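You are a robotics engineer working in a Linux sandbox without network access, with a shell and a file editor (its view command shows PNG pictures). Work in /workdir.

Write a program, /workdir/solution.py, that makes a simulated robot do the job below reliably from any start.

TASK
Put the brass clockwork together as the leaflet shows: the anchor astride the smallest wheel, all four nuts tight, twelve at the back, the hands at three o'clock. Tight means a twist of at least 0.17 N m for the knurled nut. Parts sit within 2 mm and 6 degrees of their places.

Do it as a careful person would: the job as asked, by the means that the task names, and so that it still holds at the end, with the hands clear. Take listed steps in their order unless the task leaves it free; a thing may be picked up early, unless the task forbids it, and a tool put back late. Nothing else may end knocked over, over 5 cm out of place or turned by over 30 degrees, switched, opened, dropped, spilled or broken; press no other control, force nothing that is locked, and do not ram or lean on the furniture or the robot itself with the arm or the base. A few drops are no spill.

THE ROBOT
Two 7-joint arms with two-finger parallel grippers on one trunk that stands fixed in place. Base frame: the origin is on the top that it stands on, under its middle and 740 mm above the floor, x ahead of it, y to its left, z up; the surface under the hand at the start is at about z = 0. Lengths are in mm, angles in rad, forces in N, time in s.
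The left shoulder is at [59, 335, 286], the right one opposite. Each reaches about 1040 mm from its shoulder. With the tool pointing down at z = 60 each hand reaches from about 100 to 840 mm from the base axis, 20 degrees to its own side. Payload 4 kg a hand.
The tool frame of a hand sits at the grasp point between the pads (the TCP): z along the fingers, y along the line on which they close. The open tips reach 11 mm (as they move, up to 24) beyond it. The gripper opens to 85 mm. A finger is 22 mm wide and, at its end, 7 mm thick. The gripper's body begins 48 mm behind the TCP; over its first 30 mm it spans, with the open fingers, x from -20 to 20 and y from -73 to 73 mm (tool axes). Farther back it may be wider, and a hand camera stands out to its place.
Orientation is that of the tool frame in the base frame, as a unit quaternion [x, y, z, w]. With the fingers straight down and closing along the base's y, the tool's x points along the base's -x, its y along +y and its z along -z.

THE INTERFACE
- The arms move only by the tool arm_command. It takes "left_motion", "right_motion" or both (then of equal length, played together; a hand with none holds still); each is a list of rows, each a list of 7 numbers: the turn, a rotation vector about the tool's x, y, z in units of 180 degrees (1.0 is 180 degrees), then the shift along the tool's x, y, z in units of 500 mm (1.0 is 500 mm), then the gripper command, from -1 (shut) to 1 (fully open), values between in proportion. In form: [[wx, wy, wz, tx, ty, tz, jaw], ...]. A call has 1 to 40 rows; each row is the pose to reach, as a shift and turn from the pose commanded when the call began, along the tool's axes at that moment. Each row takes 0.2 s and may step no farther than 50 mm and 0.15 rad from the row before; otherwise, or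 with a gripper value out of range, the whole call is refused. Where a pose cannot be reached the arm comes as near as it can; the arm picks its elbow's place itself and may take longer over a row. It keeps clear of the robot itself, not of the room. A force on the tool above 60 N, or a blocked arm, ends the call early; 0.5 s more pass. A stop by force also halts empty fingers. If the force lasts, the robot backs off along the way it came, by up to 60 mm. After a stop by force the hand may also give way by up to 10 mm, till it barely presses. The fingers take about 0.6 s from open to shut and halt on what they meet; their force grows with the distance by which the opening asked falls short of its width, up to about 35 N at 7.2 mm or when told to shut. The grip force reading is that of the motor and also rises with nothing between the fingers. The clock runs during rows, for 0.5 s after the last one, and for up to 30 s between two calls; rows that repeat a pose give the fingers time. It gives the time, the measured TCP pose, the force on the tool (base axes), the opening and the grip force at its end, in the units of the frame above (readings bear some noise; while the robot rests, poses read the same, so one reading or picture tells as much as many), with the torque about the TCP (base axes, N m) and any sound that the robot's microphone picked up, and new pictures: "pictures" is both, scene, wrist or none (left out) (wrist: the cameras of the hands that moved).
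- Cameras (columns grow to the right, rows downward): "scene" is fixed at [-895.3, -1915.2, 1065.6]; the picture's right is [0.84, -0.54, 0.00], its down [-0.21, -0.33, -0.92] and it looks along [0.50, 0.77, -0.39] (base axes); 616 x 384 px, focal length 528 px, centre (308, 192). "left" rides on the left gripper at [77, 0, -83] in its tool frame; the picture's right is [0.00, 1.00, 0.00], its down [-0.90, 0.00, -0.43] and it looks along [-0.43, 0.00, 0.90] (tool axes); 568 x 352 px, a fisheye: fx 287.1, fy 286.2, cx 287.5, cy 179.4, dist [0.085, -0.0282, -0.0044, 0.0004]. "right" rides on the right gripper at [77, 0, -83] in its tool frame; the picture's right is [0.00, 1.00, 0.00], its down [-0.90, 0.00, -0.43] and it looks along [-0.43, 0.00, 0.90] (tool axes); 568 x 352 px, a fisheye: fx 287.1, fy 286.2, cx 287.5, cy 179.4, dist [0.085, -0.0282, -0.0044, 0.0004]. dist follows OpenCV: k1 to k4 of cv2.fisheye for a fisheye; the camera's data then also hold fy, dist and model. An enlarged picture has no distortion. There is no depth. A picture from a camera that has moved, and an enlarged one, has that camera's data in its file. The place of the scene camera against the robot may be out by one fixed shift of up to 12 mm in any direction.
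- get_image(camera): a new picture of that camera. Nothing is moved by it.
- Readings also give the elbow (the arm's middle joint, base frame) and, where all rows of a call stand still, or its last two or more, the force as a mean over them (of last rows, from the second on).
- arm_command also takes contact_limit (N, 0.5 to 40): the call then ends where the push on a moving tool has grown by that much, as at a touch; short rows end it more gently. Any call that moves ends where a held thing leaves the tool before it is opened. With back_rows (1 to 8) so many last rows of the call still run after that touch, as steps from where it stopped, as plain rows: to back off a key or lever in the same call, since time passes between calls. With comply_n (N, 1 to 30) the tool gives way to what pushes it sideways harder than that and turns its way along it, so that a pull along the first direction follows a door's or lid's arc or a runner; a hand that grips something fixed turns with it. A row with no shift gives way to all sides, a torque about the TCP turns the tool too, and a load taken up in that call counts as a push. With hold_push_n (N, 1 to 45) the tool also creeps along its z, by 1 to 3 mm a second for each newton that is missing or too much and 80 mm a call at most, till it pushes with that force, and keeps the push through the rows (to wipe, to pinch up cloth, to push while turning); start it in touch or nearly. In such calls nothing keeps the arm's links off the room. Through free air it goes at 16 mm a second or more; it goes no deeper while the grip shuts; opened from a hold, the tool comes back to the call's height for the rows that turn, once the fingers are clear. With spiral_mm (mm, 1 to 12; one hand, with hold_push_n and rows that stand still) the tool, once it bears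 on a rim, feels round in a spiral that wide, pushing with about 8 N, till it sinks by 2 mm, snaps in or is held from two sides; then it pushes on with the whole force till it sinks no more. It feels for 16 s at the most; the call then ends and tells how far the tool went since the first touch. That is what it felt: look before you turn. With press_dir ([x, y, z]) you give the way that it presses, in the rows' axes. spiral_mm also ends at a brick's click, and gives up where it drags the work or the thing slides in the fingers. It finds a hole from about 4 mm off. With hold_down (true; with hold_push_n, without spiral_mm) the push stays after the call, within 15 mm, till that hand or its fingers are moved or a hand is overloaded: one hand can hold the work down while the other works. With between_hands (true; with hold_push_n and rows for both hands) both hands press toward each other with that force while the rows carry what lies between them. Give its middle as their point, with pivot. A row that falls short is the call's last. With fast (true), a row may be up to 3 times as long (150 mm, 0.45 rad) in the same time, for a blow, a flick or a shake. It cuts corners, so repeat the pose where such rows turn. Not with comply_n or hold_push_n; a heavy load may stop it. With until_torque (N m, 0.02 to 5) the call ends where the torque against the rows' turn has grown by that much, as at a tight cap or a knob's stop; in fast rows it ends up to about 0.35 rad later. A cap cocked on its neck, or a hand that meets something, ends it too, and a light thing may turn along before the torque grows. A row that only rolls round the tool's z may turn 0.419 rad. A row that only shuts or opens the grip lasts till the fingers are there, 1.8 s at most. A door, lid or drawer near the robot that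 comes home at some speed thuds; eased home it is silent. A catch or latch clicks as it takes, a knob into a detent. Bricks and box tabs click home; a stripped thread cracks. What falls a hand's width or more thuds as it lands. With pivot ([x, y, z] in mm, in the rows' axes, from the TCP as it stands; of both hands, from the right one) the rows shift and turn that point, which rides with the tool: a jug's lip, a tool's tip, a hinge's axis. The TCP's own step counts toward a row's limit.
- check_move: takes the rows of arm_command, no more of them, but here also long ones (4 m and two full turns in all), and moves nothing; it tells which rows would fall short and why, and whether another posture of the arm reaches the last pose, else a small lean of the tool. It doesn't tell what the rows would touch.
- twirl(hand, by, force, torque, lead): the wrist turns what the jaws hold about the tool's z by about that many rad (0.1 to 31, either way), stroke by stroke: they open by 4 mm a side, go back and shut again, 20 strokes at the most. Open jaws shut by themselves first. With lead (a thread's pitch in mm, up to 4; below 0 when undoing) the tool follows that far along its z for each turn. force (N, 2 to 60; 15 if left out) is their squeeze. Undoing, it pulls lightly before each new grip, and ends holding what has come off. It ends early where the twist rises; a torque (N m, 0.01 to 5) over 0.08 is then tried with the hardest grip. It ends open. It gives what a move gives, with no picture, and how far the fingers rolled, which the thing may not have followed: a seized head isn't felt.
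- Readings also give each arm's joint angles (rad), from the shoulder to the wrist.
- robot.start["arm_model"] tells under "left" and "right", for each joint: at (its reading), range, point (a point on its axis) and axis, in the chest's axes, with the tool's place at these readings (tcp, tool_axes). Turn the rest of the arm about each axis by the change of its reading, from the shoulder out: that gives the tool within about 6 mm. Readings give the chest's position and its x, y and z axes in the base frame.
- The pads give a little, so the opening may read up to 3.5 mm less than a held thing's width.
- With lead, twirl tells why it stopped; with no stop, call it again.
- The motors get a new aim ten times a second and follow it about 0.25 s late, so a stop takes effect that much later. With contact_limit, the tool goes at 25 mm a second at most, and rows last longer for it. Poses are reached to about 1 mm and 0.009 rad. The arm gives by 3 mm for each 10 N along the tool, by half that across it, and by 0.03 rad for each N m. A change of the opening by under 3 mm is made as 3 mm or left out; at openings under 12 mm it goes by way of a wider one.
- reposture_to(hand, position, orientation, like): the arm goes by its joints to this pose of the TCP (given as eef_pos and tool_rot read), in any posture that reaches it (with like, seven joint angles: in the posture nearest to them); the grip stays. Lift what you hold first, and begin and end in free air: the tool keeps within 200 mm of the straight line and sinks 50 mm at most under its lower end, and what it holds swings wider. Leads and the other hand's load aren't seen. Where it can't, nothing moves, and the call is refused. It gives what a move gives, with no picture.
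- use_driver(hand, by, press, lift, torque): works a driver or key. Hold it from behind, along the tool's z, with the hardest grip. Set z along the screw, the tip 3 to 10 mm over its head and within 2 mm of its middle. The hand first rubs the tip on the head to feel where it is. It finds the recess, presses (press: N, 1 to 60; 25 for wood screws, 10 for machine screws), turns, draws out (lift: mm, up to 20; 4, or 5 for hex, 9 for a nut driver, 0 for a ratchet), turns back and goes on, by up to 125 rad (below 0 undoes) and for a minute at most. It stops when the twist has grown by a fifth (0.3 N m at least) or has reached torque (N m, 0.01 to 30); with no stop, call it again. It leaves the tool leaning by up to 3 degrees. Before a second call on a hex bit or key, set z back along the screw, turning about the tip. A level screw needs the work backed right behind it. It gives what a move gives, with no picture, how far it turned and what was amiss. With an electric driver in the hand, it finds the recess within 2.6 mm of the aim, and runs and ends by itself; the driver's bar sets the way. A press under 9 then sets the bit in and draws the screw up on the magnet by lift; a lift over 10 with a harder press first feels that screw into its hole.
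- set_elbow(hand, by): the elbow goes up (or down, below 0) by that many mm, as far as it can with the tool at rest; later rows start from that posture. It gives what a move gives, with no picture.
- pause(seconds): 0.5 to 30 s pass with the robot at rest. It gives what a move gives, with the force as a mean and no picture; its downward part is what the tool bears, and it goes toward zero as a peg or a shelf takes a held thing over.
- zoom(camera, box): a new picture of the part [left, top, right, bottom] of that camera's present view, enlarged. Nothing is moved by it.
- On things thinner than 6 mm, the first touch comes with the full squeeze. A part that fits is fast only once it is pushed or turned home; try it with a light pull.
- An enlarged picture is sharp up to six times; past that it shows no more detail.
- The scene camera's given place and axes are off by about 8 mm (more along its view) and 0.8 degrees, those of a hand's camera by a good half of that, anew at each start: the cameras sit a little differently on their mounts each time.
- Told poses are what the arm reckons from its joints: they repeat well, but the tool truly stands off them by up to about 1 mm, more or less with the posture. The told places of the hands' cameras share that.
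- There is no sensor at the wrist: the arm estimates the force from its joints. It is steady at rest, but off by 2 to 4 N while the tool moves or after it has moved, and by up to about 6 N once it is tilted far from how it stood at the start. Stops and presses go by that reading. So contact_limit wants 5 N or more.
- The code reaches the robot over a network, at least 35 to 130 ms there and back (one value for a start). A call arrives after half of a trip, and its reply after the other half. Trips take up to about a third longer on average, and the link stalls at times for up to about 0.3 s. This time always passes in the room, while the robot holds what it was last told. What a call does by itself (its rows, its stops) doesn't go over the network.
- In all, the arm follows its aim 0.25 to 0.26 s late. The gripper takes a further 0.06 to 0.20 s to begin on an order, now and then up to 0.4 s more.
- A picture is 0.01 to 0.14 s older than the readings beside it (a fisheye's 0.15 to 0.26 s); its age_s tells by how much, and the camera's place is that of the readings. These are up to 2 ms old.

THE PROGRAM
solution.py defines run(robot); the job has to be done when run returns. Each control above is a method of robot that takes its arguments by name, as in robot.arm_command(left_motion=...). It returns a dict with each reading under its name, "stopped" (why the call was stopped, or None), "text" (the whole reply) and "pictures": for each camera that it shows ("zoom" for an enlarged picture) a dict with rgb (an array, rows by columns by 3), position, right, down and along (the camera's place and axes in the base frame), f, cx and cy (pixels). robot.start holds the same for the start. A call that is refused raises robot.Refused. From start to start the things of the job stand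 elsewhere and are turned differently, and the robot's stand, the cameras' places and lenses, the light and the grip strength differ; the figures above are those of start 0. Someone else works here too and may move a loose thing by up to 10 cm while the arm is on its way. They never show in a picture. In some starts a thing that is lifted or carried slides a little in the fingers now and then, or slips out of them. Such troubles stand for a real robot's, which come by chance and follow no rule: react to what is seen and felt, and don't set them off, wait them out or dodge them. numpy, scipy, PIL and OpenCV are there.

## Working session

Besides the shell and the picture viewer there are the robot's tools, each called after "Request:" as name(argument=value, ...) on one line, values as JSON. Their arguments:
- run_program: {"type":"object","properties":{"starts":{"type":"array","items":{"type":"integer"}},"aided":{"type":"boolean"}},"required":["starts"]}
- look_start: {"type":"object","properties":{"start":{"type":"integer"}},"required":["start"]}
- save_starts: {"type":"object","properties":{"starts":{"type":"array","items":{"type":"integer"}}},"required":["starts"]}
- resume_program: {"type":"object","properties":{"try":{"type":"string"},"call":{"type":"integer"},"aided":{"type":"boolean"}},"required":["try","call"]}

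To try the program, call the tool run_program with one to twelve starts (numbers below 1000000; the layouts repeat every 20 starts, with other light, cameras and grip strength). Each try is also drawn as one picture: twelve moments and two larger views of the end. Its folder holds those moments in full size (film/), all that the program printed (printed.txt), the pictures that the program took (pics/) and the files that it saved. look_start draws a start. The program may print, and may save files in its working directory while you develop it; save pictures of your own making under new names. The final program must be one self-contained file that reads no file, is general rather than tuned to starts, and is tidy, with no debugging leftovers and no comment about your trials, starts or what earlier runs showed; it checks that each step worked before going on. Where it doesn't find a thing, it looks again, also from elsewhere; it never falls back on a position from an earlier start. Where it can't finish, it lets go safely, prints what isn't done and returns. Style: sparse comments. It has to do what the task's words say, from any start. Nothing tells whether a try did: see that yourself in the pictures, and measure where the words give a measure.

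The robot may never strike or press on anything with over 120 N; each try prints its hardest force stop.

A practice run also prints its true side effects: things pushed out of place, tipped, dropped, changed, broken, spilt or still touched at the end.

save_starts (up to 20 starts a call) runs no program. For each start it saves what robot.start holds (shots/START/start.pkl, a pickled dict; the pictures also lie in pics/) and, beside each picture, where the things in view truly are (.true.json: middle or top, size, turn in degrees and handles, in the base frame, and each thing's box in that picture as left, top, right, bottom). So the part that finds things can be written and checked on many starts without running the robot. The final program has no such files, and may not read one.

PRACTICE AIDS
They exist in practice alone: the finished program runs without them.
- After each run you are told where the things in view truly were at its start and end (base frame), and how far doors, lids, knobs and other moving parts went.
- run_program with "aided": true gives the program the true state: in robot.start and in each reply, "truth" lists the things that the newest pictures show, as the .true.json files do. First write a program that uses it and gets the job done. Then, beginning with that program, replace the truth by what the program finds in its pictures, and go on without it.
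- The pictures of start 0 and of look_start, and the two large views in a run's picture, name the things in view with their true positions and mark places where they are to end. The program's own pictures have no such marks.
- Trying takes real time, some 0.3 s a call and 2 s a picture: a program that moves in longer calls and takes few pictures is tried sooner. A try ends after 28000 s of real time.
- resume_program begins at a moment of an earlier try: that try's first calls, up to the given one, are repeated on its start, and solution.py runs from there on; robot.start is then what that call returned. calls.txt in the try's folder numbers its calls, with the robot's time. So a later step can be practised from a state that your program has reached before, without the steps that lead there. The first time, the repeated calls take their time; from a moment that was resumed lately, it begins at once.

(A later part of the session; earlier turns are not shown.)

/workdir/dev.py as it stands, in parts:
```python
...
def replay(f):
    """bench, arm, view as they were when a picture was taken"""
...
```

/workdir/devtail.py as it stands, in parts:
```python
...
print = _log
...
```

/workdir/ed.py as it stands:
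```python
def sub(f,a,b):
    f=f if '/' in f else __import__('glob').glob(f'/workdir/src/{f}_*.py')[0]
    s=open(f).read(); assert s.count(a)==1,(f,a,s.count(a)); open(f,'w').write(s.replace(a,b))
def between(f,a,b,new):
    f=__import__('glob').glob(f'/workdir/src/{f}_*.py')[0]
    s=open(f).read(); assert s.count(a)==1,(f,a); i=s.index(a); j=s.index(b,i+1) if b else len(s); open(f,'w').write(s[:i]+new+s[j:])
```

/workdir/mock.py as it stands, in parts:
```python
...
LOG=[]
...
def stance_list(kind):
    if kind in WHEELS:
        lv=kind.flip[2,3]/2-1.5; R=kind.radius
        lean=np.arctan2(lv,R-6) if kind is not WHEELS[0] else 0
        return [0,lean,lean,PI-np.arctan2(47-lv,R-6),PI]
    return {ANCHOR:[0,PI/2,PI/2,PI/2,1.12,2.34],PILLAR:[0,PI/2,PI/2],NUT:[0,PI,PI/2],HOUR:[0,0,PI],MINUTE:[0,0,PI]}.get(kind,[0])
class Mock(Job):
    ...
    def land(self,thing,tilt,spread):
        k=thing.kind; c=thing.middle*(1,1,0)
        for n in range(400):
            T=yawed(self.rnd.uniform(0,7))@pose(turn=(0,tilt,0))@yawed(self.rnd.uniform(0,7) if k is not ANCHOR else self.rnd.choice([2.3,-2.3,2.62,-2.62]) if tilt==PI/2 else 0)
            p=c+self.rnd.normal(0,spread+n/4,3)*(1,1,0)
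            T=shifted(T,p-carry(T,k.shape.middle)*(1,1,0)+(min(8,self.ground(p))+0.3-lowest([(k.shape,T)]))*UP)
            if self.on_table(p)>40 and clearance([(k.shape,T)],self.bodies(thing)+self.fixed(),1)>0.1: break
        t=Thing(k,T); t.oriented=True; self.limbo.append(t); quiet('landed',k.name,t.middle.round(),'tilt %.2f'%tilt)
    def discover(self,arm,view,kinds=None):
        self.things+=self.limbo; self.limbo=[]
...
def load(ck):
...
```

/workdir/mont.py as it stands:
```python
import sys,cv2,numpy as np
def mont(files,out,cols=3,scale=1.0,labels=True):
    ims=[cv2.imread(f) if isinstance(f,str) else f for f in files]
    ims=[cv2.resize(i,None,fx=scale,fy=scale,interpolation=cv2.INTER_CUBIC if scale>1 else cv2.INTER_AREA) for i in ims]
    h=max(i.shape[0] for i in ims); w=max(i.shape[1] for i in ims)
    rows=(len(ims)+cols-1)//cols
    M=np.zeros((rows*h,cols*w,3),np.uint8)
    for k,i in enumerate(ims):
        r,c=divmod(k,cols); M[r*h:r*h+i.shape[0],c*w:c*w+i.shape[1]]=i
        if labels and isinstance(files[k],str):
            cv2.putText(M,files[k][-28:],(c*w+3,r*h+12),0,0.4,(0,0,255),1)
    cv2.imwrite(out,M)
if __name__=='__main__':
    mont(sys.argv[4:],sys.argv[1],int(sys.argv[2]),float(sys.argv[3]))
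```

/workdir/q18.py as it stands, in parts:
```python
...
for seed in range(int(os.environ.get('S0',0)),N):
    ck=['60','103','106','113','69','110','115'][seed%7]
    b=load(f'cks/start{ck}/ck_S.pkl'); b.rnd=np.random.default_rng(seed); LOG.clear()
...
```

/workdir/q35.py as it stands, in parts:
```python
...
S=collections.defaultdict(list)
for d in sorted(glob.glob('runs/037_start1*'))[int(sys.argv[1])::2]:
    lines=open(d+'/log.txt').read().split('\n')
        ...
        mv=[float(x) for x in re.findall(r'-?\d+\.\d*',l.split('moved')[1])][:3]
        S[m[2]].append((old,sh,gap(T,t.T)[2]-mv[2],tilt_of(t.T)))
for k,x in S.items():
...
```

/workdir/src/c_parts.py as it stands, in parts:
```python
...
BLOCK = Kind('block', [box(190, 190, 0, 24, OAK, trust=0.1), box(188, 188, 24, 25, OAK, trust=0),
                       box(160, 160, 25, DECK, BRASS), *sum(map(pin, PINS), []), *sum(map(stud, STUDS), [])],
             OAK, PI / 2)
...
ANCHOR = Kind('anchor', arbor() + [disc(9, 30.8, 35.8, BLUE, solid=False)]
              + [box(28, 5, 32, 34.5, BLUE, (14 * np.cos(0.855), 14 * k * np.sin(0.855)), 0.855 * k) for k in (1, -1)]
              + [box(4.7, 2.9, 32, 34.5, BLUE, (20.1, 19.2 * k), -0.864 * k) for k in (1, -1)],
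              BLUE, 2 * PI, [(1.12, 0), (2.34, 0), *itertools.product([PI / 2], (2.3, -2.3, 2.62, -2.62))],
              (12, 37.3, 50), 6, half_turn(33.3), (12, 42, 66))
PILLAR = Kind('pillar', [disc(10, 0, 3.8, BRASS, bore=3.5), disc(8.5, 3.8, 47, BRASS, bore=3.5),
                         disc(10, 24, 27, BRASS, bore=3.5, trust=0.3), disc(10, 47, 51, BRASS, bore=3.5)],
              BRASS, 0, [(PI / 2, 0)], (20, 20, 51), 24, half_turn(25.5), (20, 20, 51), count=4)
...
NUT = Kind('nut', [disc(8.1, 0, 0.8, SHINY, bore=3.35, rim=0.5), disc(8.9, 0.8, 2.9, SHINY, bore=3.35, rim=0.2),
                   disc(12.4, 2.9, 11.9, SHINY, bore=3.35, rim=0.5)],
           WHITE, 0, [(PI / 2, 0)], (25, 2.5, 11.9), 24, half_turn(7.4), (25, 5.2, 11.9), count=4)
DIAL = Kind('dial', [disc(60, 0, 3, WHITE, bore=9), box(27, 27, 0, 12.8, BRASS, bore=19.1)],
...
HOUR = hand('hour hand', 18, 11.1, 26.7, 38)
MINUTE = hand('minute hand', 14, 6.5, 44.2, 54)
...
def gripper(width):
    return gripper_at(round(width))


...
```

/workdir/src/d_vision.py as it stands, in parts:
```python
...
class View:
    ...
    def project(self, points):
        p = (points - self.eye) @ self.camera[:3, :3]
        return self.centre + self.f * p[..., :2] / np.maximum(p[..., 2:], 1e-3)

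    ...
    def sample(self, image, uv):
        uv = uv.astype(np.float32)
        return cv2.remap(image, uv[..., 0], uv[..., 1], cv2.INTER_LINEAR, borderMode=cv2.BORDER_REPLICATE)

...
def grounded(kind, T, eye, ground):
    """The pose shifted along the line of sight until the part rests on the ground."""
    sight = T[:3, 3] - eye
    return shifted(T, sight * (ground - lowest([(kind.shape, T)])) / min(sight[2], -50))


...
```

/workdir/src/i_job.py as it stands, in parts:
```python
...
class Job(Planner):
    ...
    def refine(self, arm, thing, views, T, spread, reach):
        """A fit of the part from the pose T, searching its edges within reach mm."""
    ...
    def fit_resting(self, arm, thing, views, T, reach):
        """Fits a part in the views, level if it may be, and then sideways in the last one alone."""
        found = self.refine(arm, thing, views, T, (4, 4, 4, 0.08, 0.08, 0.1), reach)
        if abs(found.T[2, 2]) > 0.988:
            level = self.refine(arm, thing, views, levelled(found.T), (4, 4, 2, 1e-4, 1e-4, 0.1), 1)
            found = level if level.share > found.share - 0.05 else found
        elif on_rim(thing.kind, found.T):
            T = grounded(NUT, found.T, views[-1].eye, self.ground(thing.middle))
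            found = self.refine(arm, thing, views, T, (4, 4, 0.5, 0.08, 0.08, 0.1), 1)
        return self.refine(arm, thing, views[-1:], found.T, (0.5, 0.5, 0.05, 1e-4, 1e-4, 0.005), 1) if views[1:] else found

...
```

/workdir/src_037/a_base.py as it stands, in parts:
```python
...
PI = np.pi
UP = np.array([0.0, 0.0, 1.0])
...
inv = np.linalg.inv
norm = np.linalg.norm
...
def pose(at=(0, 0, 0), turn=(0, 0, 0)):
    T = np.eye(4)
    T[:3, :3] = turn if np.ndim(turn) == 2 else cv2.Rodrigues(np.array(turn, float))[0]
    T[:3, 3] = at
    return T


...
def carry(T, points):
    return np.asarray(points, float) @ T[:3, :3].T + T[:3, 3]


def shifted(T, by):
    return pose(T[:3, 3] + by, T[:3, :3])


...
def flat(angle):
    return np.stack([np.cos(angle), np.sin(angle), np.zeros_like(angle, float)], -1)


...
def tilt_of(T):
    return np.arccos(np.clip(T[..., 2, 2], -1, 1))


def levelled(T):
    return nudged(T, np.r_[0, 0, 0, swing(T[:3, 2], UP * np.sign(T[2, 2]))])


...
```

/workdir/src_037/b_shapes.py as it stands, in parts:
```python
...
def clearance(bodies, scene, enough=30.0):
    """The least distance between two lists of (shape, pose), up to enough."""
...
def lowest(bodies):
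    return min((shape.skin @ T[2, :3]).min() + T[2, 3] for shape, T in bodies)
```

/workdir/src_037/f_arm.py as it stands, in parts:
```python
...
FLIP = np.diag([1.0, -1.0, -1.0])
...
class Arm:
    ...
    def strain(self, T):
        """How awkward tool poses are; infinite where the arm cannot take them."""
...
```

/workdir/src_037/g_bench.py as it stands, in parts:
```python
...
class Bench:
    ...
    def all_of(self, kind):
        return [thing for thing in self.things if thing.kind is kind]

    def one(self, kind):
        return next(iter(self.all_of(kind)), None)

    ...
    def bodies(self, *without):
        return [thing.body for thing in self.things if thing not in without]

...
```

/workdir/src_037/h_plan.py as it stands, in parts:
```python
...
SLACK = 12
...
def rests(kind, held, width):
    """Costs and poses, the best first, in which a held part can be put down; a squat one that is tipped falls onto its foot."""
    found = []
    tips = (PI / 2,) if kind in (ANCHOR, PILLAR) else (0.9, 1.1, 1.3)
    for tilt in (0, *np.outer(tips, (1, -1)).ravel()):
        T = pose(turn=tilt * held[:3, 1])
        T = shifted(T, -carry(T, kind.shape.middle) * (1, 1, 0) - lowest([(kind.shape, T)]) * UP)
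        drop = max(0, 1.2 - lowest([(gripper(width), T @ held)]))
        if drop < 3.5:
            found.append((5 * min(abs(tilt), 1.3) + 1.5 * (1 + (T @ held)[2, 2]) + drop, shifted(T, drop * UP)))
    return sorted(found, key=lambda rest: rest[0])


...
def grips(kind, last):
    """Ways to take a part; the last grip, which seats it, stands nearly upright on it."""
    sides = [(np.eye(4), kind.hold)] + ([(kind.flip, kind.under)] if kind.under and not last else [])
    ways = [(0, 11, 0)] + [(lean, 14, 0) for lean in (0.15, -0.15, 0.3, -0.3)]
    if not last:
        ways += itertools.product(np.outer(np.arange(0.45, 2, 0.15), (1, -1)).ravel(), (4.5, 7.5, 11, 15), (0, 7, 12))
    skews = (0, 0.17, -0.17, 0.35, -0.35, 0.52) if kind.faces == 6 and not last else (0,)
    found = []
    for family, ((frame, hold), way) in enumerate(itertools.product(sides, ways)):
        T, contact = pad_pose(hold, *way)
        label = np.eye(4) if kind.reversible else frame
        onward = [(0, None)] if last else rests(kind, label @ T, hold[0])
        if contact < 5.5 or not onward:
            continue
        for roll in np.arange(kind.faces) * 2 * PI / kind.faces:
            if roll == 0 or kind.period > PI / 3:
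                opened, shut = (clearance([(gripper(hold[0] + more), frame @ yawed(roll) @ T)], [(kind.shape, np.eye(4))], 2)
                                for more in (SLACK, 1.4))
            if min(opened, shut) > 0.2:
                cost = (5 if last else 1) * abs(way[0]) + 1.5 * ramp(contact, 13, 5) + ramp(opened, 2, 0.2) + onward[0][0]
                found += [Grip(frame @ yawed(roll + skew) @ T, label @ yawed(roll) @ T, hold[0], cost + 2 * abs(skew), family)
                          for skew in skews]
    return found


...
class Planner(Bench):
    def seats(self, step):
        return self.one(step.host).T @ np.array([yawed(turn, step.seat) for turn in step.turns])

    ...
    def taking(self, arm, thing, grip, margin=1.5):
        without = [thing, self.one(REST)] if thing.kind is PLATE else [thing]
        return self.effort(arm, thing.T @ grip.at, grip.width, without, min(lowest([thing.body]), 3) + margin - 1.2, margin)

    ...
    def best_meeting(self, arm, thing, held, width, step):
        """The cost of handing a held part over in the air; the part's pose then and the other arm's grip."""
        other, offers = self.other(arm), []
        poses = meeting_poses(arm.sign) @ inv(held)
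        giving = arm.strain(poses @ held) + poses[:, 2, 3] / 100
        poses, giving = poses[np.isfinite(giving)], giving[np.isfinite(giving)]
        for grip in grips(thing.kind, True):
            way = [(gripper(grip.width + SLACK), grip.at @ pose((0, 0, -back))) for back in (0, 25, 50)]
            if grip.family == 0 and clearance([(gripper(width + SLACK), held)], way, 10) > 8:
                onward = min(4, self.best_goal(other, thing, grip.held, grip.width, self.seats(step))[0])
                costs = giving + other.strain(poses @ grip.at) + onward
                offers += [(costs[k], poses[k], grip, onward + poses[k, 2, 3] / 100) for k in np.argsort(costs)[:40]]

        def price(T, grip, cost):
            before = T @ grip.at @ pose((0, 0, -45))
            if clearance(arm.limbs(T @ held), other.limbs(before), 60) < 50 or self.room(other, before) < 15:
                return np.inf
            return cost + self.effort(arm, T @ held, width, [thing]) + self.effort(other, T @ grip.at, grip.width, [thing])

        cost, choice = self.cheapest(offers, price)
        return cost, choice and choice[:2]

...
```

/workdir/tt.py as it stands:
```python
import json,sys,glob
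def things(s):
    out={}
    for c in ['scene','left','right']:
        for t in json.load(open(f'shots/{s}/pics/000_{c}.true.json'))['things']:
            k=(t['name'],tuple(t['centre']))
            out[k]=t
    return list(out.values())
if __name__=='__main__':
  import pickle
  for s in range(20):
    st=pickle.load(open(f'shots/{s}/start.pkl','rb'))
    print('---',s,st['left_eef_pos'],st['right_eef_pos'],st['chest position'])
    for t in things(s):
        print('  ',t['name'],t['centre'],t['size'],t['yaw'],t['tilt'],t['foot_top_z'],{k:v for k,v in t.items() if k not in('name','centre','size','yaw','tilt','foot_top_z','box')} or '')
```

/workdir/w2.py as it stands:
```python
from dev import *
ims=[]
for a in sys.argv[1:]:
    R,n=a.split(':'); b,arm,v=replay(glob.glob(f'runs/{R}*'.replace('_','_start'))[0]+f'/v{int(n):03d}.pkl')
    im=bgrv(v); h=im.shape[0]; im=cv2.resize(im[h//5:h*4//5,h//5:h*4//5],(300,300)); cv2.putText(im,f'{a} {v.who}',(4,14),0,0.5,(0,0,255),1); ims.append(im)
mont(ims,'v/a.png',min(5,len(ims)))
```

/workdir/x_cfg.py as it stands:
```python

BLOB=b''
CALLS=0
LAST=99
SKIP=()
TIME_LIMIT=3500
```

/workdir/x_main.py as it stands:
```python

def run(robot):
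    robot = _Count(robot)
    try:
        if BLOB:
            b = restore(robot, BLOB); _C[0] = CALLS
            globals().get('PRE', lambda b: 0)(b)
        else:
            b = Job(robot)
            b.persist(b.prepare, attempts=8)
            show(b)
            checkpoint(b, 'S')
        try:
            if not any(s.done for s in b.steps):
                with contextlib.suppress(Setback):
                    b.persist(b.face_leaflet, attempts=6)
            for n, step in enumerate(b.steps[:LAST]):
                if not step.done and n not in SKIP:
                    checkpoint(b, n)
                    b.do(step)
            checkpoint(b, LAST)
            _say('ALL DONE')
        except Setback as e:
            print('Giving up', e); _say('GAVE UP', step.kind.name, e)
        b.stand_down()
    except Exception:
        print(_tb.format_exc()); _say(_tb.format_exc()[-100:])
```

```bash
cd /workdir && cat > q36.py <<'E'
from dev import *
for kind in (NUT,HOUR,MINUTE):
    print(kind.name)
    seen=set(); T0=kind.flip.copy(); T0=shifted(T0,-lowest([(kind.shape,T0)])*UP); out=[]
    for g in grips(kind,False):
        if g.family in seen: continue
        seen.add(g.family); T=T0@g.at
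        if lowest([(gripper(g.width),T)])>0.3:
            r=rests(kind,g.held,g.width)
            out.append('%.2f(%s)'%(np.arccos(-T[2,2])*np.sign(T[2,0]),' '.join('%.1f:%.1f'%(tilt_of(x),np.arccos(-(x@g.held)[2,2])) for c,x in r[:2])))
    print(' '.join(out))
E
python q36.py; sed -i 's/S\[m\[2\]\].append((old/if tilt_of(t.T)>1: P(d,m[1],L[-2:])\n        S[m[2]].append((old/' q35.py; python q35.py 0 | head -2 | cut -c1-300
```

```text
nut
1.05(1.3:0.8) 1.20(1.3:0.6 1.1:0.8) 1.20(1.3:0.6) 1.35(1.1:0.7 1.3:0.5) 1.35(1.3:0.5 1.1:0.7) 1.35(1.3:0.5)
hour hand
1.20(1.1:0.8 1.3:0.6) 1.35(0.9:0.9 1.1:0.7) 1.35(0.9:0.9 1.1:0.7)
minute hand
1.35(0.9:0.9 1.1:0.7)
take_stock 30 old [0.72 0.82] new [0.68 0.82] dz [-0.08  0.02  0.19] max tilt 0.00
approach 29 old [0.72 0.79] new [0.78 0.91] dz [-0.8  -0.16  0.72] max tilt 0.00
```

```bash
cd /workdir && python q35.py 1 | head -1 | cut -c1-330; python - <<'E'
import glob,re,collections
S=collections.defaultdict(list); N=collections.Counter()
for f in sorted(glob.glob('runs/0[1-3]*/log.txt')):
    if f<'runs/018': continue
    L=open(f).read().split('\n')
    for i,l in enumerate(L):
        if ' gripped ' in l:
            k=[re.search(r'\d ([a-z ]+): share',x) for x in L[max(0,i-6):i]]; k=[x[1].strip() for x in k if x]
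            if k: N[k[-1]]+=1
        m=re.search(r'Setback: the (.*) left the fingers',l)
        if m:
            t=next((re.search(r'share (\S+).*tilt (\S+)',x) for x in L[i:] if re.search(rf'\d +{m[1]}: share (0\.[5-9]|1)\d+ pres',x)),None)
            S[m[1]].append(t and t[2][:3])
for k in N: print(k,N[k],S[k])
E
```

```text
runs/037_start154 133 ['flip test 0.67 0.83', 'nut: share 0.83 presence 1.00 tilt 3.040 moved [    0.1      0.01    12.84 -3066.46    -0.16  -107.55]']
dial 41 [None]
hour hand 43 ['0.0']
minute hand 44 ['0.0']
great wheel 79 ['0.0', '0.0']
centre wheel 88 [None, '0.8']
third wheel 77 [None, '0.0']
escape wheel 80 ['0.0', '0.0']
anchor 114 ['0.0', '1.5', '2.3', None, '1.2', '1.5']
pillar 333 [None, None, None, '0.0', '1.5', '0.0', '1.5', '0.0', '0.0', '1.5', '1.5', '1.5', '0.0', '0.0', '0.0', '0.0', '0.0', '1.5', '0.0', '0.0']
front plate 59 ['0.0']
nut 277 ['0.0', '0.0', '1.5', '0.0', '0.0', '0.0', '0.0', '0.0', '0.0', '1.5', '1.5', '0.0']
block 53 [None, None, None, None, None, None]
anchor in the other hand 6 []
escape wheel in the other hand 2 []
```

```bash
cd /workdir && python w2.py 037_154:133 037_154:134 037_154:135 037_154:138; grep -B6 -A8 "v133" runs/037_start154/log.txt | cut -c1-130
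```

```text
1108.4  2044 twirl 15.603 None [-0.63 -0.39 -0.62  0.02  0.02 -3.04] [0.271, 0.527, -0.688, 2.021, 0.511, 0.768, 0.953] ['fingers 
1175.5  2223 twirl 15.603 None [-0.33  0.01 -2.83  0.01  0.   -3.04] [0.276, 0.529, -0.658, 2.03, 0.485, 0.737, 0.986] ['fingers r
1212.9  2324 twirl 6.772 the twist at the wrist rose to the torque asked for [-0.43  0.11 -0.45 -0.   -0.   -2.76] [0.326, 0.508, 
1214.3  2325 == checkpoint 12 after call 457
1214.3  2327 plan nut: direct 3.0 relay inf
1221.0  2333    [v132 take_stock left]
1221.0  2335    [v133 take_stock left]
1221.0  2335 nut: share 0.77 presence 0.99 tilt 0.000 moved [ 0.09  0.    0.21 -0.02  0.02 -0.  ]
1223.6  2337    [v134 approach left]
1223.6  2338 nut: share 0.78 presence 1.00 tilt 0.000 moved [-0.04 -0.05  0.18  0.    0.    0.  ]
1223.6  2338 grip: left last True lean 0.00 tool 0.00
1230.5  2343 gripped 24.9 20.7 [-0.7, 0.0, -0.4] [0.22 0.06 0.18 0.   0.   0.  ]
1237.0  2354    [v135 gauge left]
1237.0  2354 nut in hand: share 0.76 0.76 moved [-0.12  0.78 -0.04  0.   -0.01  0.  ]
1237.0  2356    [v136 sight_seat left]
```

View /workdir/v/a.png

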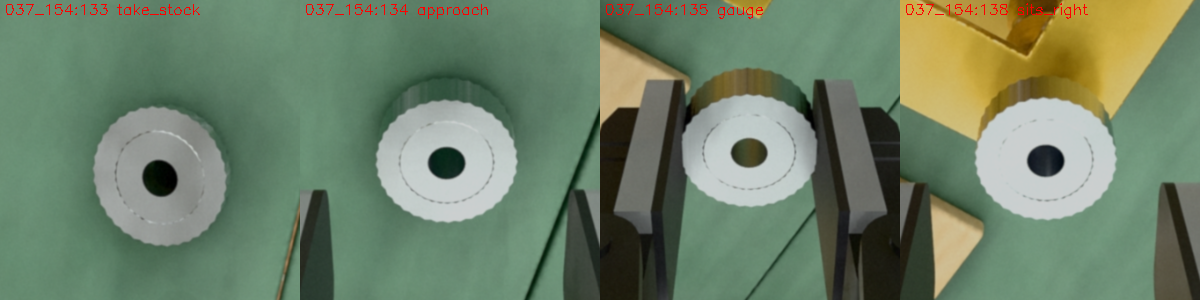

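```bash
cd /workdir && cat > q37.py <<'E'
from dev import *
import re
V=[]
for d in sorted(glob.glob('runs/037_start1*')+glob.glob('runs/035_start1*')+['runs/032_start133']):
    lines=open(d+'/log.txt').read().split('\n')
    for a,l in zip(lines,lines[1:]):
        m=re.search(r'\[v(\d+) (take_stock|approach)',a); k=re.search(r' nut: share ([\d.]+) presence \S+ tilt (\S+)',l)
        if m and k and float(k[2])<0.1 and float(k[1])>0.45 and ('032' not in d or int(m[1]) in (228,230,231)): V.append((d,m[1],m[2]))
out=[]
for d,n,who in V[int(sys.argv[1])::2]:
    b,arm,v=replay(f'{d}/v{n}.pkl'); t=min(b.all_of(NUT),key=lambda t:norm(v.project(t.middle)-v.size/2))
    up=b.fit_resting(arm,t,[v],t.T,5); T=grounded(NUT,levelled(up.T)@NUT.flip,v.eye,0)
    over=b.fit_resting(arm,t,[v],T,5); lev=b.refine(arm,t,[v],T,(4,4,2,1e-4,1e-4,0.1),3)
    a=np.linspace(0,2*PI,48,endpoint=False); g=v.rgb.mean(2).astype(np.float32)
    prof=np.array([v.sample(g,v.project(carry(up.T,r*flat(a)+11.9*UP))[None])[0] for r in np.arange(5.5,11.01,0.2)])
    dark=np.median((np.maximum(0,np.median(prof,0)-prof)).sum(0)*0.2/np.median(prof,0))
    out.append((d[5:],n,who,up.share,over.share,lev.share,dark))
pickle.dump(out,open(f'/tmp/o{sys.argv[1]}.pkl','wb'))
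E
(python q37.py 0 & python q37.py 1; wait); python - <<'E'
import pickle,numpy as np
np.set_printoptions(precision=2,suppress=True)
o=pickle.load(open('/tmp/o0.pkl','rb'))+pickle.load(open('/tmp/o1.pkl','rb'))
for r in o:
    if '032' in r[0]: print(r[:3],np.array(r[3:]))
for who in ('take_stock','approach'):
    x=np.array([r[3:] for r in o if r[2]==who and '032' not in r[0]]); q=(0,5,50,95,100)
    print(who,len(x),'up',np.percentile(x[:,0],q),'over-up',np.percentile(x[:,1]-x[:,0],q),'lev-up',np.percentile(x[:,2]-x[:,0],q),'dark',np.percentile(x[:,3],q))
E
```

```text
('032_start133', '228', 'take_stock') [0.48 0.82 0.82 0.32]
('032_start133', '231', 'approach') [0.5  0.73 0.73 0.3 ]
('032_start133', '230', 'take_stock') [0.56 0.85 0.85 0.37]
take_stock 105 up [0.64 0.71 0.82 0.92 0.94] over-up [-0.5  -0.44 -0.14  0.08  0.19] lev-up [-0.45 -0.44 -0.25 -0.17 -0.09] dark [0.03 0.05 0.07 0.09 0.11]
approach 98 up [0.78 0.82 0.9  0.95 0.97] over-up [-0.53 -0.48 -0.42 -0.37 -0.33] lev-up [-0.64 -0.6  -0.44 -0.39 -0.36] dark [0.04 0.05 0.08 0.1  0.11]
```

```bash
cd /workdir && python - <<'E'
from ed import *
sub('i',"found = level if level.share > found.share - 0.05 else found","found = level if thing.kind is NUT or level.share > found.share - 0.05 else found")
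sub('h',"    tips = (PI / 2,) if kind in (ANCHOR, PILLAR) else (0.9, 1.1, 1.3)","    tips = {ANCHOR: (PI / 2,), PILLAR: (PI / 2,), NUT: (0.9, 1.1, PI / 2)}.get(kind, (0.9, 1.1, 1.3))")
sub('./q18.py',"'106'","'108'") if 0 else None
E
sed -i "s/'103','106','113','69','110','115'\]\[seed/'103','116','113','69','110','115'][seed/" q18.py
python q36.py | head -2; (timeout 500 python q18.py nut 7 > /tmp/n1.txt 2>&1 & S0=7 timeout 500 python q18.py nut 14 > /tmp/n2.txt 2>&1; wait); cat /tmp/n1.txt /tmp/n2.txt | cut -c1-260; grep -n "def let_go" -A16 mock.py | cut -c1-220
```

```text
nut
-0.30(1.6:1.3) 1.05(1.6:0.5) 1.20(1.6:0.4 1.1:0.8) 1.20(1.6:0.4) 1.35(1.1:0.7 1.6:0.2) 1.35(1.6:0.2 1.1:0.7) 1.35(1.6:0.2)
0 60 ok cpu 6 landed [ 116. -114.    6.] tilt 3.14 | right False lean 2.84 tool 0.30 | handed over [391. 148. 183.]
1 103 ok cpu 10 landed [ 292. -122.   13.] tilt 1.57 | left False lean 1.35 tool 0.38 | right True lean 0.00 tool 0.00
2 116 FAILED cpu 1 landed [ 261. -554.    6.] tilt 3.14 | Setback: the seat of the is out of reach | Setback: the seat of the is out of reach | Setback: the seat of the is out of reach | Setback: the seat of the is out of reach | Setback: the seat of the is ou
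3 113 ok cpu 8 landed [ 222. -119.   13.] tilt 1.57 | right False lean 1.20 tool 0.40 | right True lean 0.00 tool 0.00
4 69 ok cpu 6 landed [ 411. -100.    6.] tilt 3.14 | right False lean 2.84 tool 0.30 | handed over [391. 148. 182.]
5 110 ok cpu 9 landed [196. -61.  13.] tilt 1.57 | left False lean 1.79 tool 0.31 | landed [ 455. -448.    6.] tilt 0.00 | right True lean 0.00 tool 0.00
6 115 ok cpu 7 landed [  32. -109.    6.] tilt 3.14 | left False lean 2.84 tool 0.30 | handed over [ 391. -148.  182.]
7 60 ok cpu 9 landed [160. -86.  13.] tilt 1.57 | left False lean 1.35 tool 0.29 | left True lean 0.00 tool 0.00
8 103 ok cpu 5 landed [ 233. -174.    6.] tilt 3.14 | right False lean 2.84 tool 0.30 | handed over [391. 148. 183.]
9 116 FAILED cpu 1 landed [ 353. -328.   13.] tilt 1.57 | Setback: the seat of the is out of reach | Setback: the seat of the is out of reach | Setback: the seat of the is out of reach | Setback: the seat of the is out of reach | Setback: the seat of the is ou
10 113 ok cpu 5 landed [ 209. -102.    6.] tilt 3.14 | right False lean 2.84 tool 0.30 | handed over [391. 148. 183.]
11 69 ok cpu 8 landed [399. -43.  13.] tilt 1.57 | left False lean 0.90 tool 0.67 | left True lean 0.00 tool 0.00
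12 110 ok cpu 6 landed [199. -96.   6.] tilt 3.14 | left False lean 2.84 tool 0.30 | handed over [ 391. -148.  182.]
13 115 ok cpu 11 landed [ 161. -109.   13.] tilt 1.57 | right False lean 1.50 tool 0.17 | landed [ 382. -451.    6.] tilt 0.00 | right True lean 0.00 tool 0.00
67:    def let_go(self,arm,thing):
68-        super().let_go(arm,thing)
69-        if tilt_of(thing.T)>0.1:
70-            quiet('tipped at %.2f'%tilt_of(thing.T))
71-            k=thing.kind; self.land(thing,stance_list(k)[1] if k in WHEELS+[ANCHOR,PILLAR] else 0 if tilt_of(thing.T)<1.15 else PI/2,8)
72-def load(ck):
73-    n=int(os.path.dirname(ck).split('start')[-1].split('_')[0]); d=loadr(ck)
74-    b=Mock(Fake(n)); b.limbo=[]
75-    for name,T,seated,oriented in d['things']:
76-        t=Thing(KINDS_[name],T); t.seated,t.oriented=seated,True; b.things.append(t)
77-    for k in b.wanted([k for k in KINDS if k in PARTS]):
78-        t=[t for t in tt.things(n%20) if k.name in t['name']][0]; T=yawed(np.radians(t['yaw']))
79-        if t['tilt']>80: T=yawed(-2.77+PI/2+PI)@pose(turn=(0,PI/2,0))@yawed(-2.62)
80-        b.things.append(Thing(k,shifted(T,t['centre']-carry(T,k.shape.middle))))
81-    for t in b.things:
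82-        if t.kind is TRAY and n==76: t.T=yawed(0.07,(300,-15,0))
83-        if t.kind is TRAY and n==77: t.T=yawed(2.15,(836,87,0))
```

```bash
cd /workdir && python - <<'E'
from ed import *
sub('c',"(25, 5.2, 11.9)","(25, 4.5, 11.9)")
sub('h','''            if grip.family == 0 and clearance([(gripper(width + SLACK), held)], way, 10) > 8:
''','''            if (grip.family == 0 and clearance([(gripper(width + SLACK), held)], way, 10) > 8
                    and clearance([(gripper(width), held)], [(gripper(grip.width), grip.at)], 5) > 3):
''')
E
sed -i "s/'103','116','113'/'103','105','113'/" q18.py
python q36.py | head -2; (timeout 500 python q18.py nut 7 > /tmp/n1.txt 2>&1 & S0=7 timeout 500 python q18.py nut 14 > /tmp/n2.txt 2>&1; wait); cat /tmp/n1.txt /tmp/n2.txt | cut -c1-260
```

```text
nut
-0.30(1.6:1.3) 1.05(1.6:0.5) 1.20(1.6:0.4 1.1:0.8) 1.20(1.6:0.4) 1.35(1.1:0.7 1.6:0.2) 1.35(1.6:0.2 1.1:0.7) 1.35(1.6:0.2)
0 60 ok cpu 13 landed [ 116. -114.    6.] tilt 3.14 | left False lean 1.79 tool 1.35 | Setback: no free way for the left arm | landed [129.  60.   6.] tilt 0.00 | Setback: the needs another grip | right True lean 0.00 tool 0.00
1 103 ok cpu 11 landed [ 292. -122.   13.] tilt 1.57 | left False lean 1.35 tool 0.38 | right True lean 0.00 tool 0.00
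2 105 ok cpu 36 landed [ 118. -174.    6.] tilt 3.14 | Setback: there is no room to look | Setback: there is no room to look | Setback: there is no room to look | Setback: there is no room to look | left False lean 2.09 tool 1.05 | landed [ 102. -144.   13.] t
3 113 ok cpu 9 landed [ 222. -119.   13.] tilt 1.57 | right False lean 1.20 tool 0.40 | right True lean 0.00 tool 0.00
4 69 ok cpu 14 landed [ 411. -100.    6.] tilt 3.14 | right False lean 2.84 tool 0.30 | landed [524. 198.  13.] tilt 1.57 | left False lean 1.20 tool 0.39 | left True lean 0.00 tool 0.00
5 110 FAILED cpu 14 landed [196. -61.  13.] tilt 1.57 | Setback: no grip on the nut | Setback: no grip on the nut | Setback: no grip on the nut | Setback: no grip on the nut | Setback: no grip on the nut
6 115 ok cpu 15 landed [  32. -109.    6.] tilt 3.14 | left False lean 2.84 tool 0.30 | landed [ 347. -451.   13.] tilt 1.57 | right False lean 1.20 tool 0.38 | right True lean 0.00 tool 0.00
7 60 ok cpu 10 landed [160. -86.  13.] tilt 1.57 | left False lean 1.35 tool 0.29 | left True lean 0.00 tool 0.00
8 103 ok cpu 19 landed [ 233. -174.    6.] tilt 3.14 | left False lean 2.09 tool 1.05 | landed [143.  11.  13.] tilt 1.57 | right False lean 1.65 tool 0.08 | landed [ 375. -205.    6.] tilt 0.00 | right True lean 0.00 tool 0.00
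9 105 FAILED cpu 14 landed [190. -67.  13.] tilt 1.57 | Setback: no grip on the nut | Setback: no grip on the nut | Setback: no grip on the nut | Setback: no grip on the nut | Setback: no grip on the nut
10 113 ok cpu 16 landed [ 209. -102.    6.] tilt 3.14 | left False lean 2.84 tool 0.30 | landed [ 489. -144.   13.] tilt 1.57 | right False lean 1.20 tool 0.39 | right True lean 0.00 tool 0.00
11 69 ok cpu 8 landed [399. -43.  13.] tilt 1.57 | left False lean 0.90 tool 0.67 | left True lean 0.00 tool 0.00
12 110 ok cpu 15 landed [199. -96.   6.] tilt 3.14 | left False lean 2.84 tool 0.30 | landed [ 204. -202.   13.] tilt 1.57 | left False lean 1.35 tool 0.33 | left True lean 0.00 tool 0.00
13 115 ok cpu 11 landed [ 161. -109.   13.] tilt 1.57 | right False lean 1.50 tool 0.17 | landed [ 382. -451.    6.] tilt 0.00 | right True lean 0.00 tool 0.00
```

```bash
cd /workdir && cat > q38.py <<'E'
from mock import *
import builtins
P=builtins.print
kind=NUT; seed=int(sys.argv[1])
ck=['60','103','105','113','69','110','115'][seed%7]
b=load(f'cks/start{ck}/ck_S.pkl'); b.rnd=np.random.default_rng(seed); LOG.clear()
k=next(n for n,s in enumerate(b.steps) if s.kind is kind); step=b.steps[k]
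for s in b.steps[:k]:
    t=next(t for t in b.all_of(s.kind) if not t.seated); t.T=b.seats(s)[0]; t.seated=True; s.part=t
thing=b.one(kind); b.things=[t for t in b.things if t.kind is not kind]
if seed%2: thing.T=shifted(thing.T,(b.one(BLOCK).middle-thing.middle)*b.rnd.uniform(0,0.7))
tilts=stance_list(kind)[1:]; tilt=tilts[seed%len(tilts)]
b.land(thing,tilt,40); b.discover(None,None); t=b.one(NUT); P(t.middle,t.T[:3,2],carry(inv(b.one(BLOCK).T),t.middle),clearance([t.body],b.bodies(t)),len(grips(NUT,False)))
out=[]
for arm in b.arms:
    for g in grips(NUT,False):
        T=t.T@g.at
        if np.isfinite(arm.strain(T)) and lowest([(gripper(25),T)])>0.3:
            c=b.taking(arm,t,g); out.append((c,arm.strain(T)+g.cost,arm.side,g.family,tilt_of(g.held@pose(turn=FLIP)),np.arccos(-T[2,2])))
P(len(out),sum(np.isfinite(o[0]) for o in out))
for o in sorted(out)[:6]: P(np.round(o[:2],1),o[2:4],np.round(o[4:],2), 'rank',sum(x[1]<o[1] for x in out))
E
python q38.py 5; python q38.py 9
```

```text
[195.78 -60.89  12.59] [ 0.93 -0.36  0.  ] [  58.72 -113.26   13.54] 6.996798926796799 2784
235 0
[inf 2.6] ('right', 119) [1.05 0.52] rank 0
[inf 2.6] ('right', 71) [0.75 0.82] rank 1
[inf 2.6] ('right', 95) [0.9  0.67] rank 2
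[inf 2.7] ('left', 119) [1.05 0.52] rank 3
[inf 2.8] ('left', 71) [0.75 0.82] rank 4
[inf 2.8] ('left', 95) [0.9  0.67] rank 5
[189.76 -66.91  12.67] [-0.63  0.78  0.  ] [  79.83 -117.95   13.16] 11.372569377843476 2784
187 0
[inf 2.5] ('right', 119) [1.05 0.52] rank 0
[inf 2.6] ('right', 95) [0.9  0.67] rank 1
[inf 2.9] ('right', 143) [1.2  0.37] rank 2
[inf  3.] ('right', 140) [1.2  0.37] rank 3
[inf  3.] ('right', 140) [1.2  0.44] rank 4
[inf 3.3] ('right', 164) [1.35 0.22] rank 5
```

```bash
cd /workdir && python - <<'E'
from ed import *
sub('c',"(25, 4.5, 11.9)","(25, 2.9, 11.9)")
sub('h','''        ways += itertools.product(np.outer(np.arange(0.45, 2, 0.15), (1, -1)).ravel(), (4.5, 7.5, 11, 15), (0, 7, 12))
''','''        levels = (0, 7, 12) if kind.hold[2] - kind.hold[1] > 10 else (-3, 0, 1.8)
        ways += itertools.product(np.outer(np.arange(0.45, 2, 0.15), (1, -1)).ravel(), (4.5, 7.5, 11, 15), levels)
''')
sub('h','''    ways = [(0, 11, 0)] + [(lean, 14, 0) for lean in (0.15, -0.15, 0.3, -0.3)]
    if not last:
''','''    ways = [(0, 11, 0)] + [(lean, 14, 0) for lean in (0.15, -0.15, 0.3, -0.3)]
    if not last:
''')
E
sed -i 's/np.arange(0.45, 2, 0.15), (1, -1)).ravel(), (4.5, 7.5, 11, 15), levels)/np.arange(0.45 - 0.15 * (kind is NUT), 2, 0.15), (1, -1)).ravel(), (4.5, 7.5, 11, 15), levels)/' src/h_plan.py
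python q36.py; python q38.py 5; python q38.py 9
```

```text
nut
1.05(1.6:0.5) 1.20(1.6:0.4 1.1:0.8) 1.20(1.6:0.4) 1.35(1.1:0.7 1.6:0.2) 1.35(1.6:0.2 1.1:0.7) 1.35(1.6:0.2)
hour hand
1.20(1.1:0.8 1.3:0.6) 1.20(1.1:0.8 1.3:0.6) 1.35(0.9:0.9 1.1:0.7) 1.35(0.9:0.9 1.1:0.7) 1.35(0.9:0.9 1.1:0.7)
minute hand
1.35(0.9:0.9 1.1:0.7) 1.35(0.9:0.9 1.1:0.7)
[195.78 -60.89  12.59] [ 0.93 -0.36  0.  ] [  58.72 -113.26   13.54] 6.996798926796799 8424
662 0
[inf 2.6] ('right', 144) [1.05 0.52] rank 0
[inf 2.6] ('right', 96) [0.75 0.82] rank 1
[inf 2.6] ('right', 120) [0.9  0.67] rank 2
[inf 2.7] ('right', 145) [1.05 0.52] rank 3
[inf 2.7] ('left', 144) [1.05 0.52] rank 4
[inf 2.8] ('left', 96) [0.75 0.82] rank 5
[189.76 -66.91  12.67] [-0.63  0.78  0.  ] [  79.83 -117.95   13.16] 11.372569377843476 8424
550 0
[inf 2.5] ('right', 144) [1.05 0.52] rank 0
[inf 2.6] ('right', 120) [0.9  0.67] rank 1
[inf 2.7] ('right', 145) [1.05 0.52] rank 2
[inf 2.9] ('right', 168) [1.2  0.37] rank 3
[inf 2.9] ('right', 121) [0.9  0.67] rank 4
[inf  3.] ('right', 165) [1.2  0.37] rank 5
```

```bash
cd /workdir && ls && wc -l src/* && cat build.sh mk.py mk_all && diff -r src src_037 | head -300
```

```text
build.sh
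cks
dev.py
devtail.py
ed.py
geo.py
lg
lib0.py
lib1.py
mk.py
mk_all
mock.py
mont.py
pics
pk.py
q1.py
q10.py
q11.py
q12.py
q13.py
q14.py
q15.py
q16.py
q17.py
q18.py
q2.py
q20.py
q21.py
q22.py
q23.py
q24.py
q25.py
q26.py
q27.py
q28.py
q29.py
q3.py
q30.py
q31.py
q32.py
q33.py
q34.py
q35.py
q36.py
q37.py
q38.py
q4.py
q5.py
q6.py
q7.py
q8.py
q9.py
rect.py
runs
sb
seat_cases.pkl
shots
solution.py
src
src_037
src_ctx4
start0
t1.py
t2.py
t3.py
t4.py
t5.py
t6.py
t7.py
t8.py
t9.py
tt.py
u1.py
u2.py
v
w1.py
w10.py
w2.py
w3.py
w4.py
w5.py
w6.py
w7.py
w8.py
w9.py
x_cfg.py
x_elbow.py
x_exp.py
x_main.py
x_probe.py
x_survey.py
x_turn.py
x_wide.py
y1.py
z1.py
z10.py
z11.py
z12.py
z13.py
z2.py
z3.py
z4.py
z5.py
z6.py
z7.py
z8.py
z9.py
    96 src/a_base.py
   159 src/b_shapes.py
   153 src/c_parts.py
   220 src/d_vision.py
   164 src/e_search.py
   289 src/f_arm.py
   309 src/g_bench.py
   296 src/h_plan.py
   542 src/i_job.py
  2228 total
#!/bin/bash
# build.sh [tail files...]
cd /workdir; cat src/*.py "$@" > solution.py; python -c "import ast;ast.parse(open('solution.py').read())"
"""mk.py [last step] [run dir] [checkpoint]"""
import sys,subprocess,re,os
last=int(sys.argv[1]) if len(sys.argv)>1 else 99; blob=b''; calls=0
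if len(sys.argv)>3:
    blob=open(f'{sys.argv[2]}/ck_{sys.argv[3]}.pkl','rb').read()
    calls=int(re.findall(rf'checkpoint {sys.argv[3]} after call (\d+)',open(sys.argv[2]+'/log.txt').read())[-1]); print('resume at call',calls)
open('x_cfg.py','w').write(f'\nBLOB={blob!r}\nCALLS={calls}\nLAST={last}\nSKIP=()\n'+os.environ.get('X','')+'\n')
subprocess.run(['./build.sh','devtail.py','x_cfg.py','x_main.py'])
#!/bin/bash
# mock on all checkpoints in cks/, two at a time
ls -d ${@:-cks/*}| sed 's#$#/ck_S.pkl#' | xargs -P2 -n1 sh -c 'timeout 280 python mock.py $0 > /tmp/m_$(basename $(dirname $0)).txt 2>&1 || echo "## $0 TIMEOUT" > /tmp/m_$(basename $(dirname $0)).txt'
for d in $(ls -d ${@:-cks/*}); do grep -v ' turn: ' /tmp/m_$(basename $d).txt | cut -c1-130 | uniq | head -${N:-7}; done
diff -r src/c_parts.py src_037/c_parts.py
88,90c88,89
< NUT = Kind('nut', [disc(8.1, 0, 0.8, SHINY, bore=3.35, rim=0.5), disc(8.9, 0.8, 2.9, SHINY, bore=3.35, rim=0.2),
<                    disc(12.4, 2.9, 11.9, SHINY, bore=3.35, rim=0.5)],
<            WHITE, 0, [(PI / 2, 0)], (25, 2.5, 11.9), 24, half_turn(7.4), (25, 2.9, 11.9), count=4)
---
> NUT = Kind('nut', [disc(12.4, 0, 11.9, SHINY, bore=3.35, rim=0.5)],
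>            WHITE, 0, [(PI / 2, 0)], (25, 2.5, 11.9), 24, half_turn(5.95), (25, 2.5, 11.9), count=4)
diff -r src/d_vision.py src_037/d_vision.py
198,199c198,200
< def grounded(kind, T, eye, ground):
<     """The pose shifted along the line of sight until the part rests on the ground."""
---
> def flipped(kind, T, eye, ground):
>     """The pose in which a part would look much the same from the eye if it rested the other way up."""
>     T = T @ kind.flip
diff -r src/e_search.py src_037/e_search.py
109,110c109
<             T = grounded(kind, found.T @ kind.flip, self.view.eye, self.ground(seed))
<             over = fit([self.view], kind.shape, T, *settings)
---
>             over = fit([self.view], kind.shape, flipped(kind, found.T, self.view.eye, self.ground(seed)), *settings)
diff -r src/h_plan.py src_037/h_plan.py
51c51
<     tips = {ANCHOR: (PI / 2,), PILLAR: (PI / 2,), NUT: (0.9, 1.1, PI / 2)}.get(kind, (0.9, 1.1, 1.3))
---
>     tips = (PI / 2,) if kind in (ANCHOR, PILLAR) else (0.9, 1.1, 1.3)
67,68c67
<         levels = (0, 7, 12) if kind.hold[2] - kind.hold[1] > 10 else (-3, 0, 1.8)
<         ways += itertools.product(np.outer(np.arange(0.45 - 0.15 * (kind is NUT), 2, 0.15), (1, -1)).ravel(), (4.5, 7.5, 11, 15), levels)
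---
>         ways += itertools.product(np.outer(np.arange(0.45, 2, 0.15), (1, -1)).ravel(), (4.5, 7.5, 11, 15), (0, 7, 12))
185,186c184
<             if (grip.family == 0 and clearance([(gripper(width + SLACK), held)], way, 10) > 8
<                     and clearance([(gripper(width), held)], [(gripper(grip.width), grip.at)], 5) > 3):
---
>             if grip.family == 0 and clearance([(gripper(width + SLACK), held)], way, 10) > 8:
diff -r src/i_job.py src_037/i_job.py
9,13d8
< def on_rim(kind, T):
<     """Whether a nut stands on its rim; its faces then mirror the table and few of its edges show."""
<     return kind is NUT and abs(T[2, 2]) < 0.2
< 
< 
38,41c33
<             found = level if thing.kind is NUT or level.share > found.share - 0.05 else found
<         elif on_rim(thing.kind, found.T):
<             T = grounded(NUT, found.T, views[-1].eye, self.ground(thing.middle))
<             found = self.refine(arm, thing, views, T, (4, 4, 0.5, 0.08, 0.08, 0.1), 1)
---
>             found = level if level.share > found.share - 0.05 else found
49c41
<             T = grounded(kind, found.T @ kind.flip, views[-1].eye, self.ground(thing.middle))
---
>             T = flipped(kind, found.T, views[-1].eye, self.ground(thing.middle))
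52c44
<             found = over if over.share > found.share + (0.03 if on_rim(kind, T) else 0.1) else found
---
>             found = over if over.share > found.share + 0.1 else found
55c47
<         if found.share < (0.3 if on_rim(kind, found.T) else 0.45) or (presence is not None and presence < 0.25):
---
>         if found.share < 0.45 or (presence is not None and presence < 0.25):
383c375
<         if not self.examine(arm, nut, [self.look_at(arm, nut)], either_way=False):
---
>         if not self.examine(arm, nut, [self.look_at(arm, nut)]):
```

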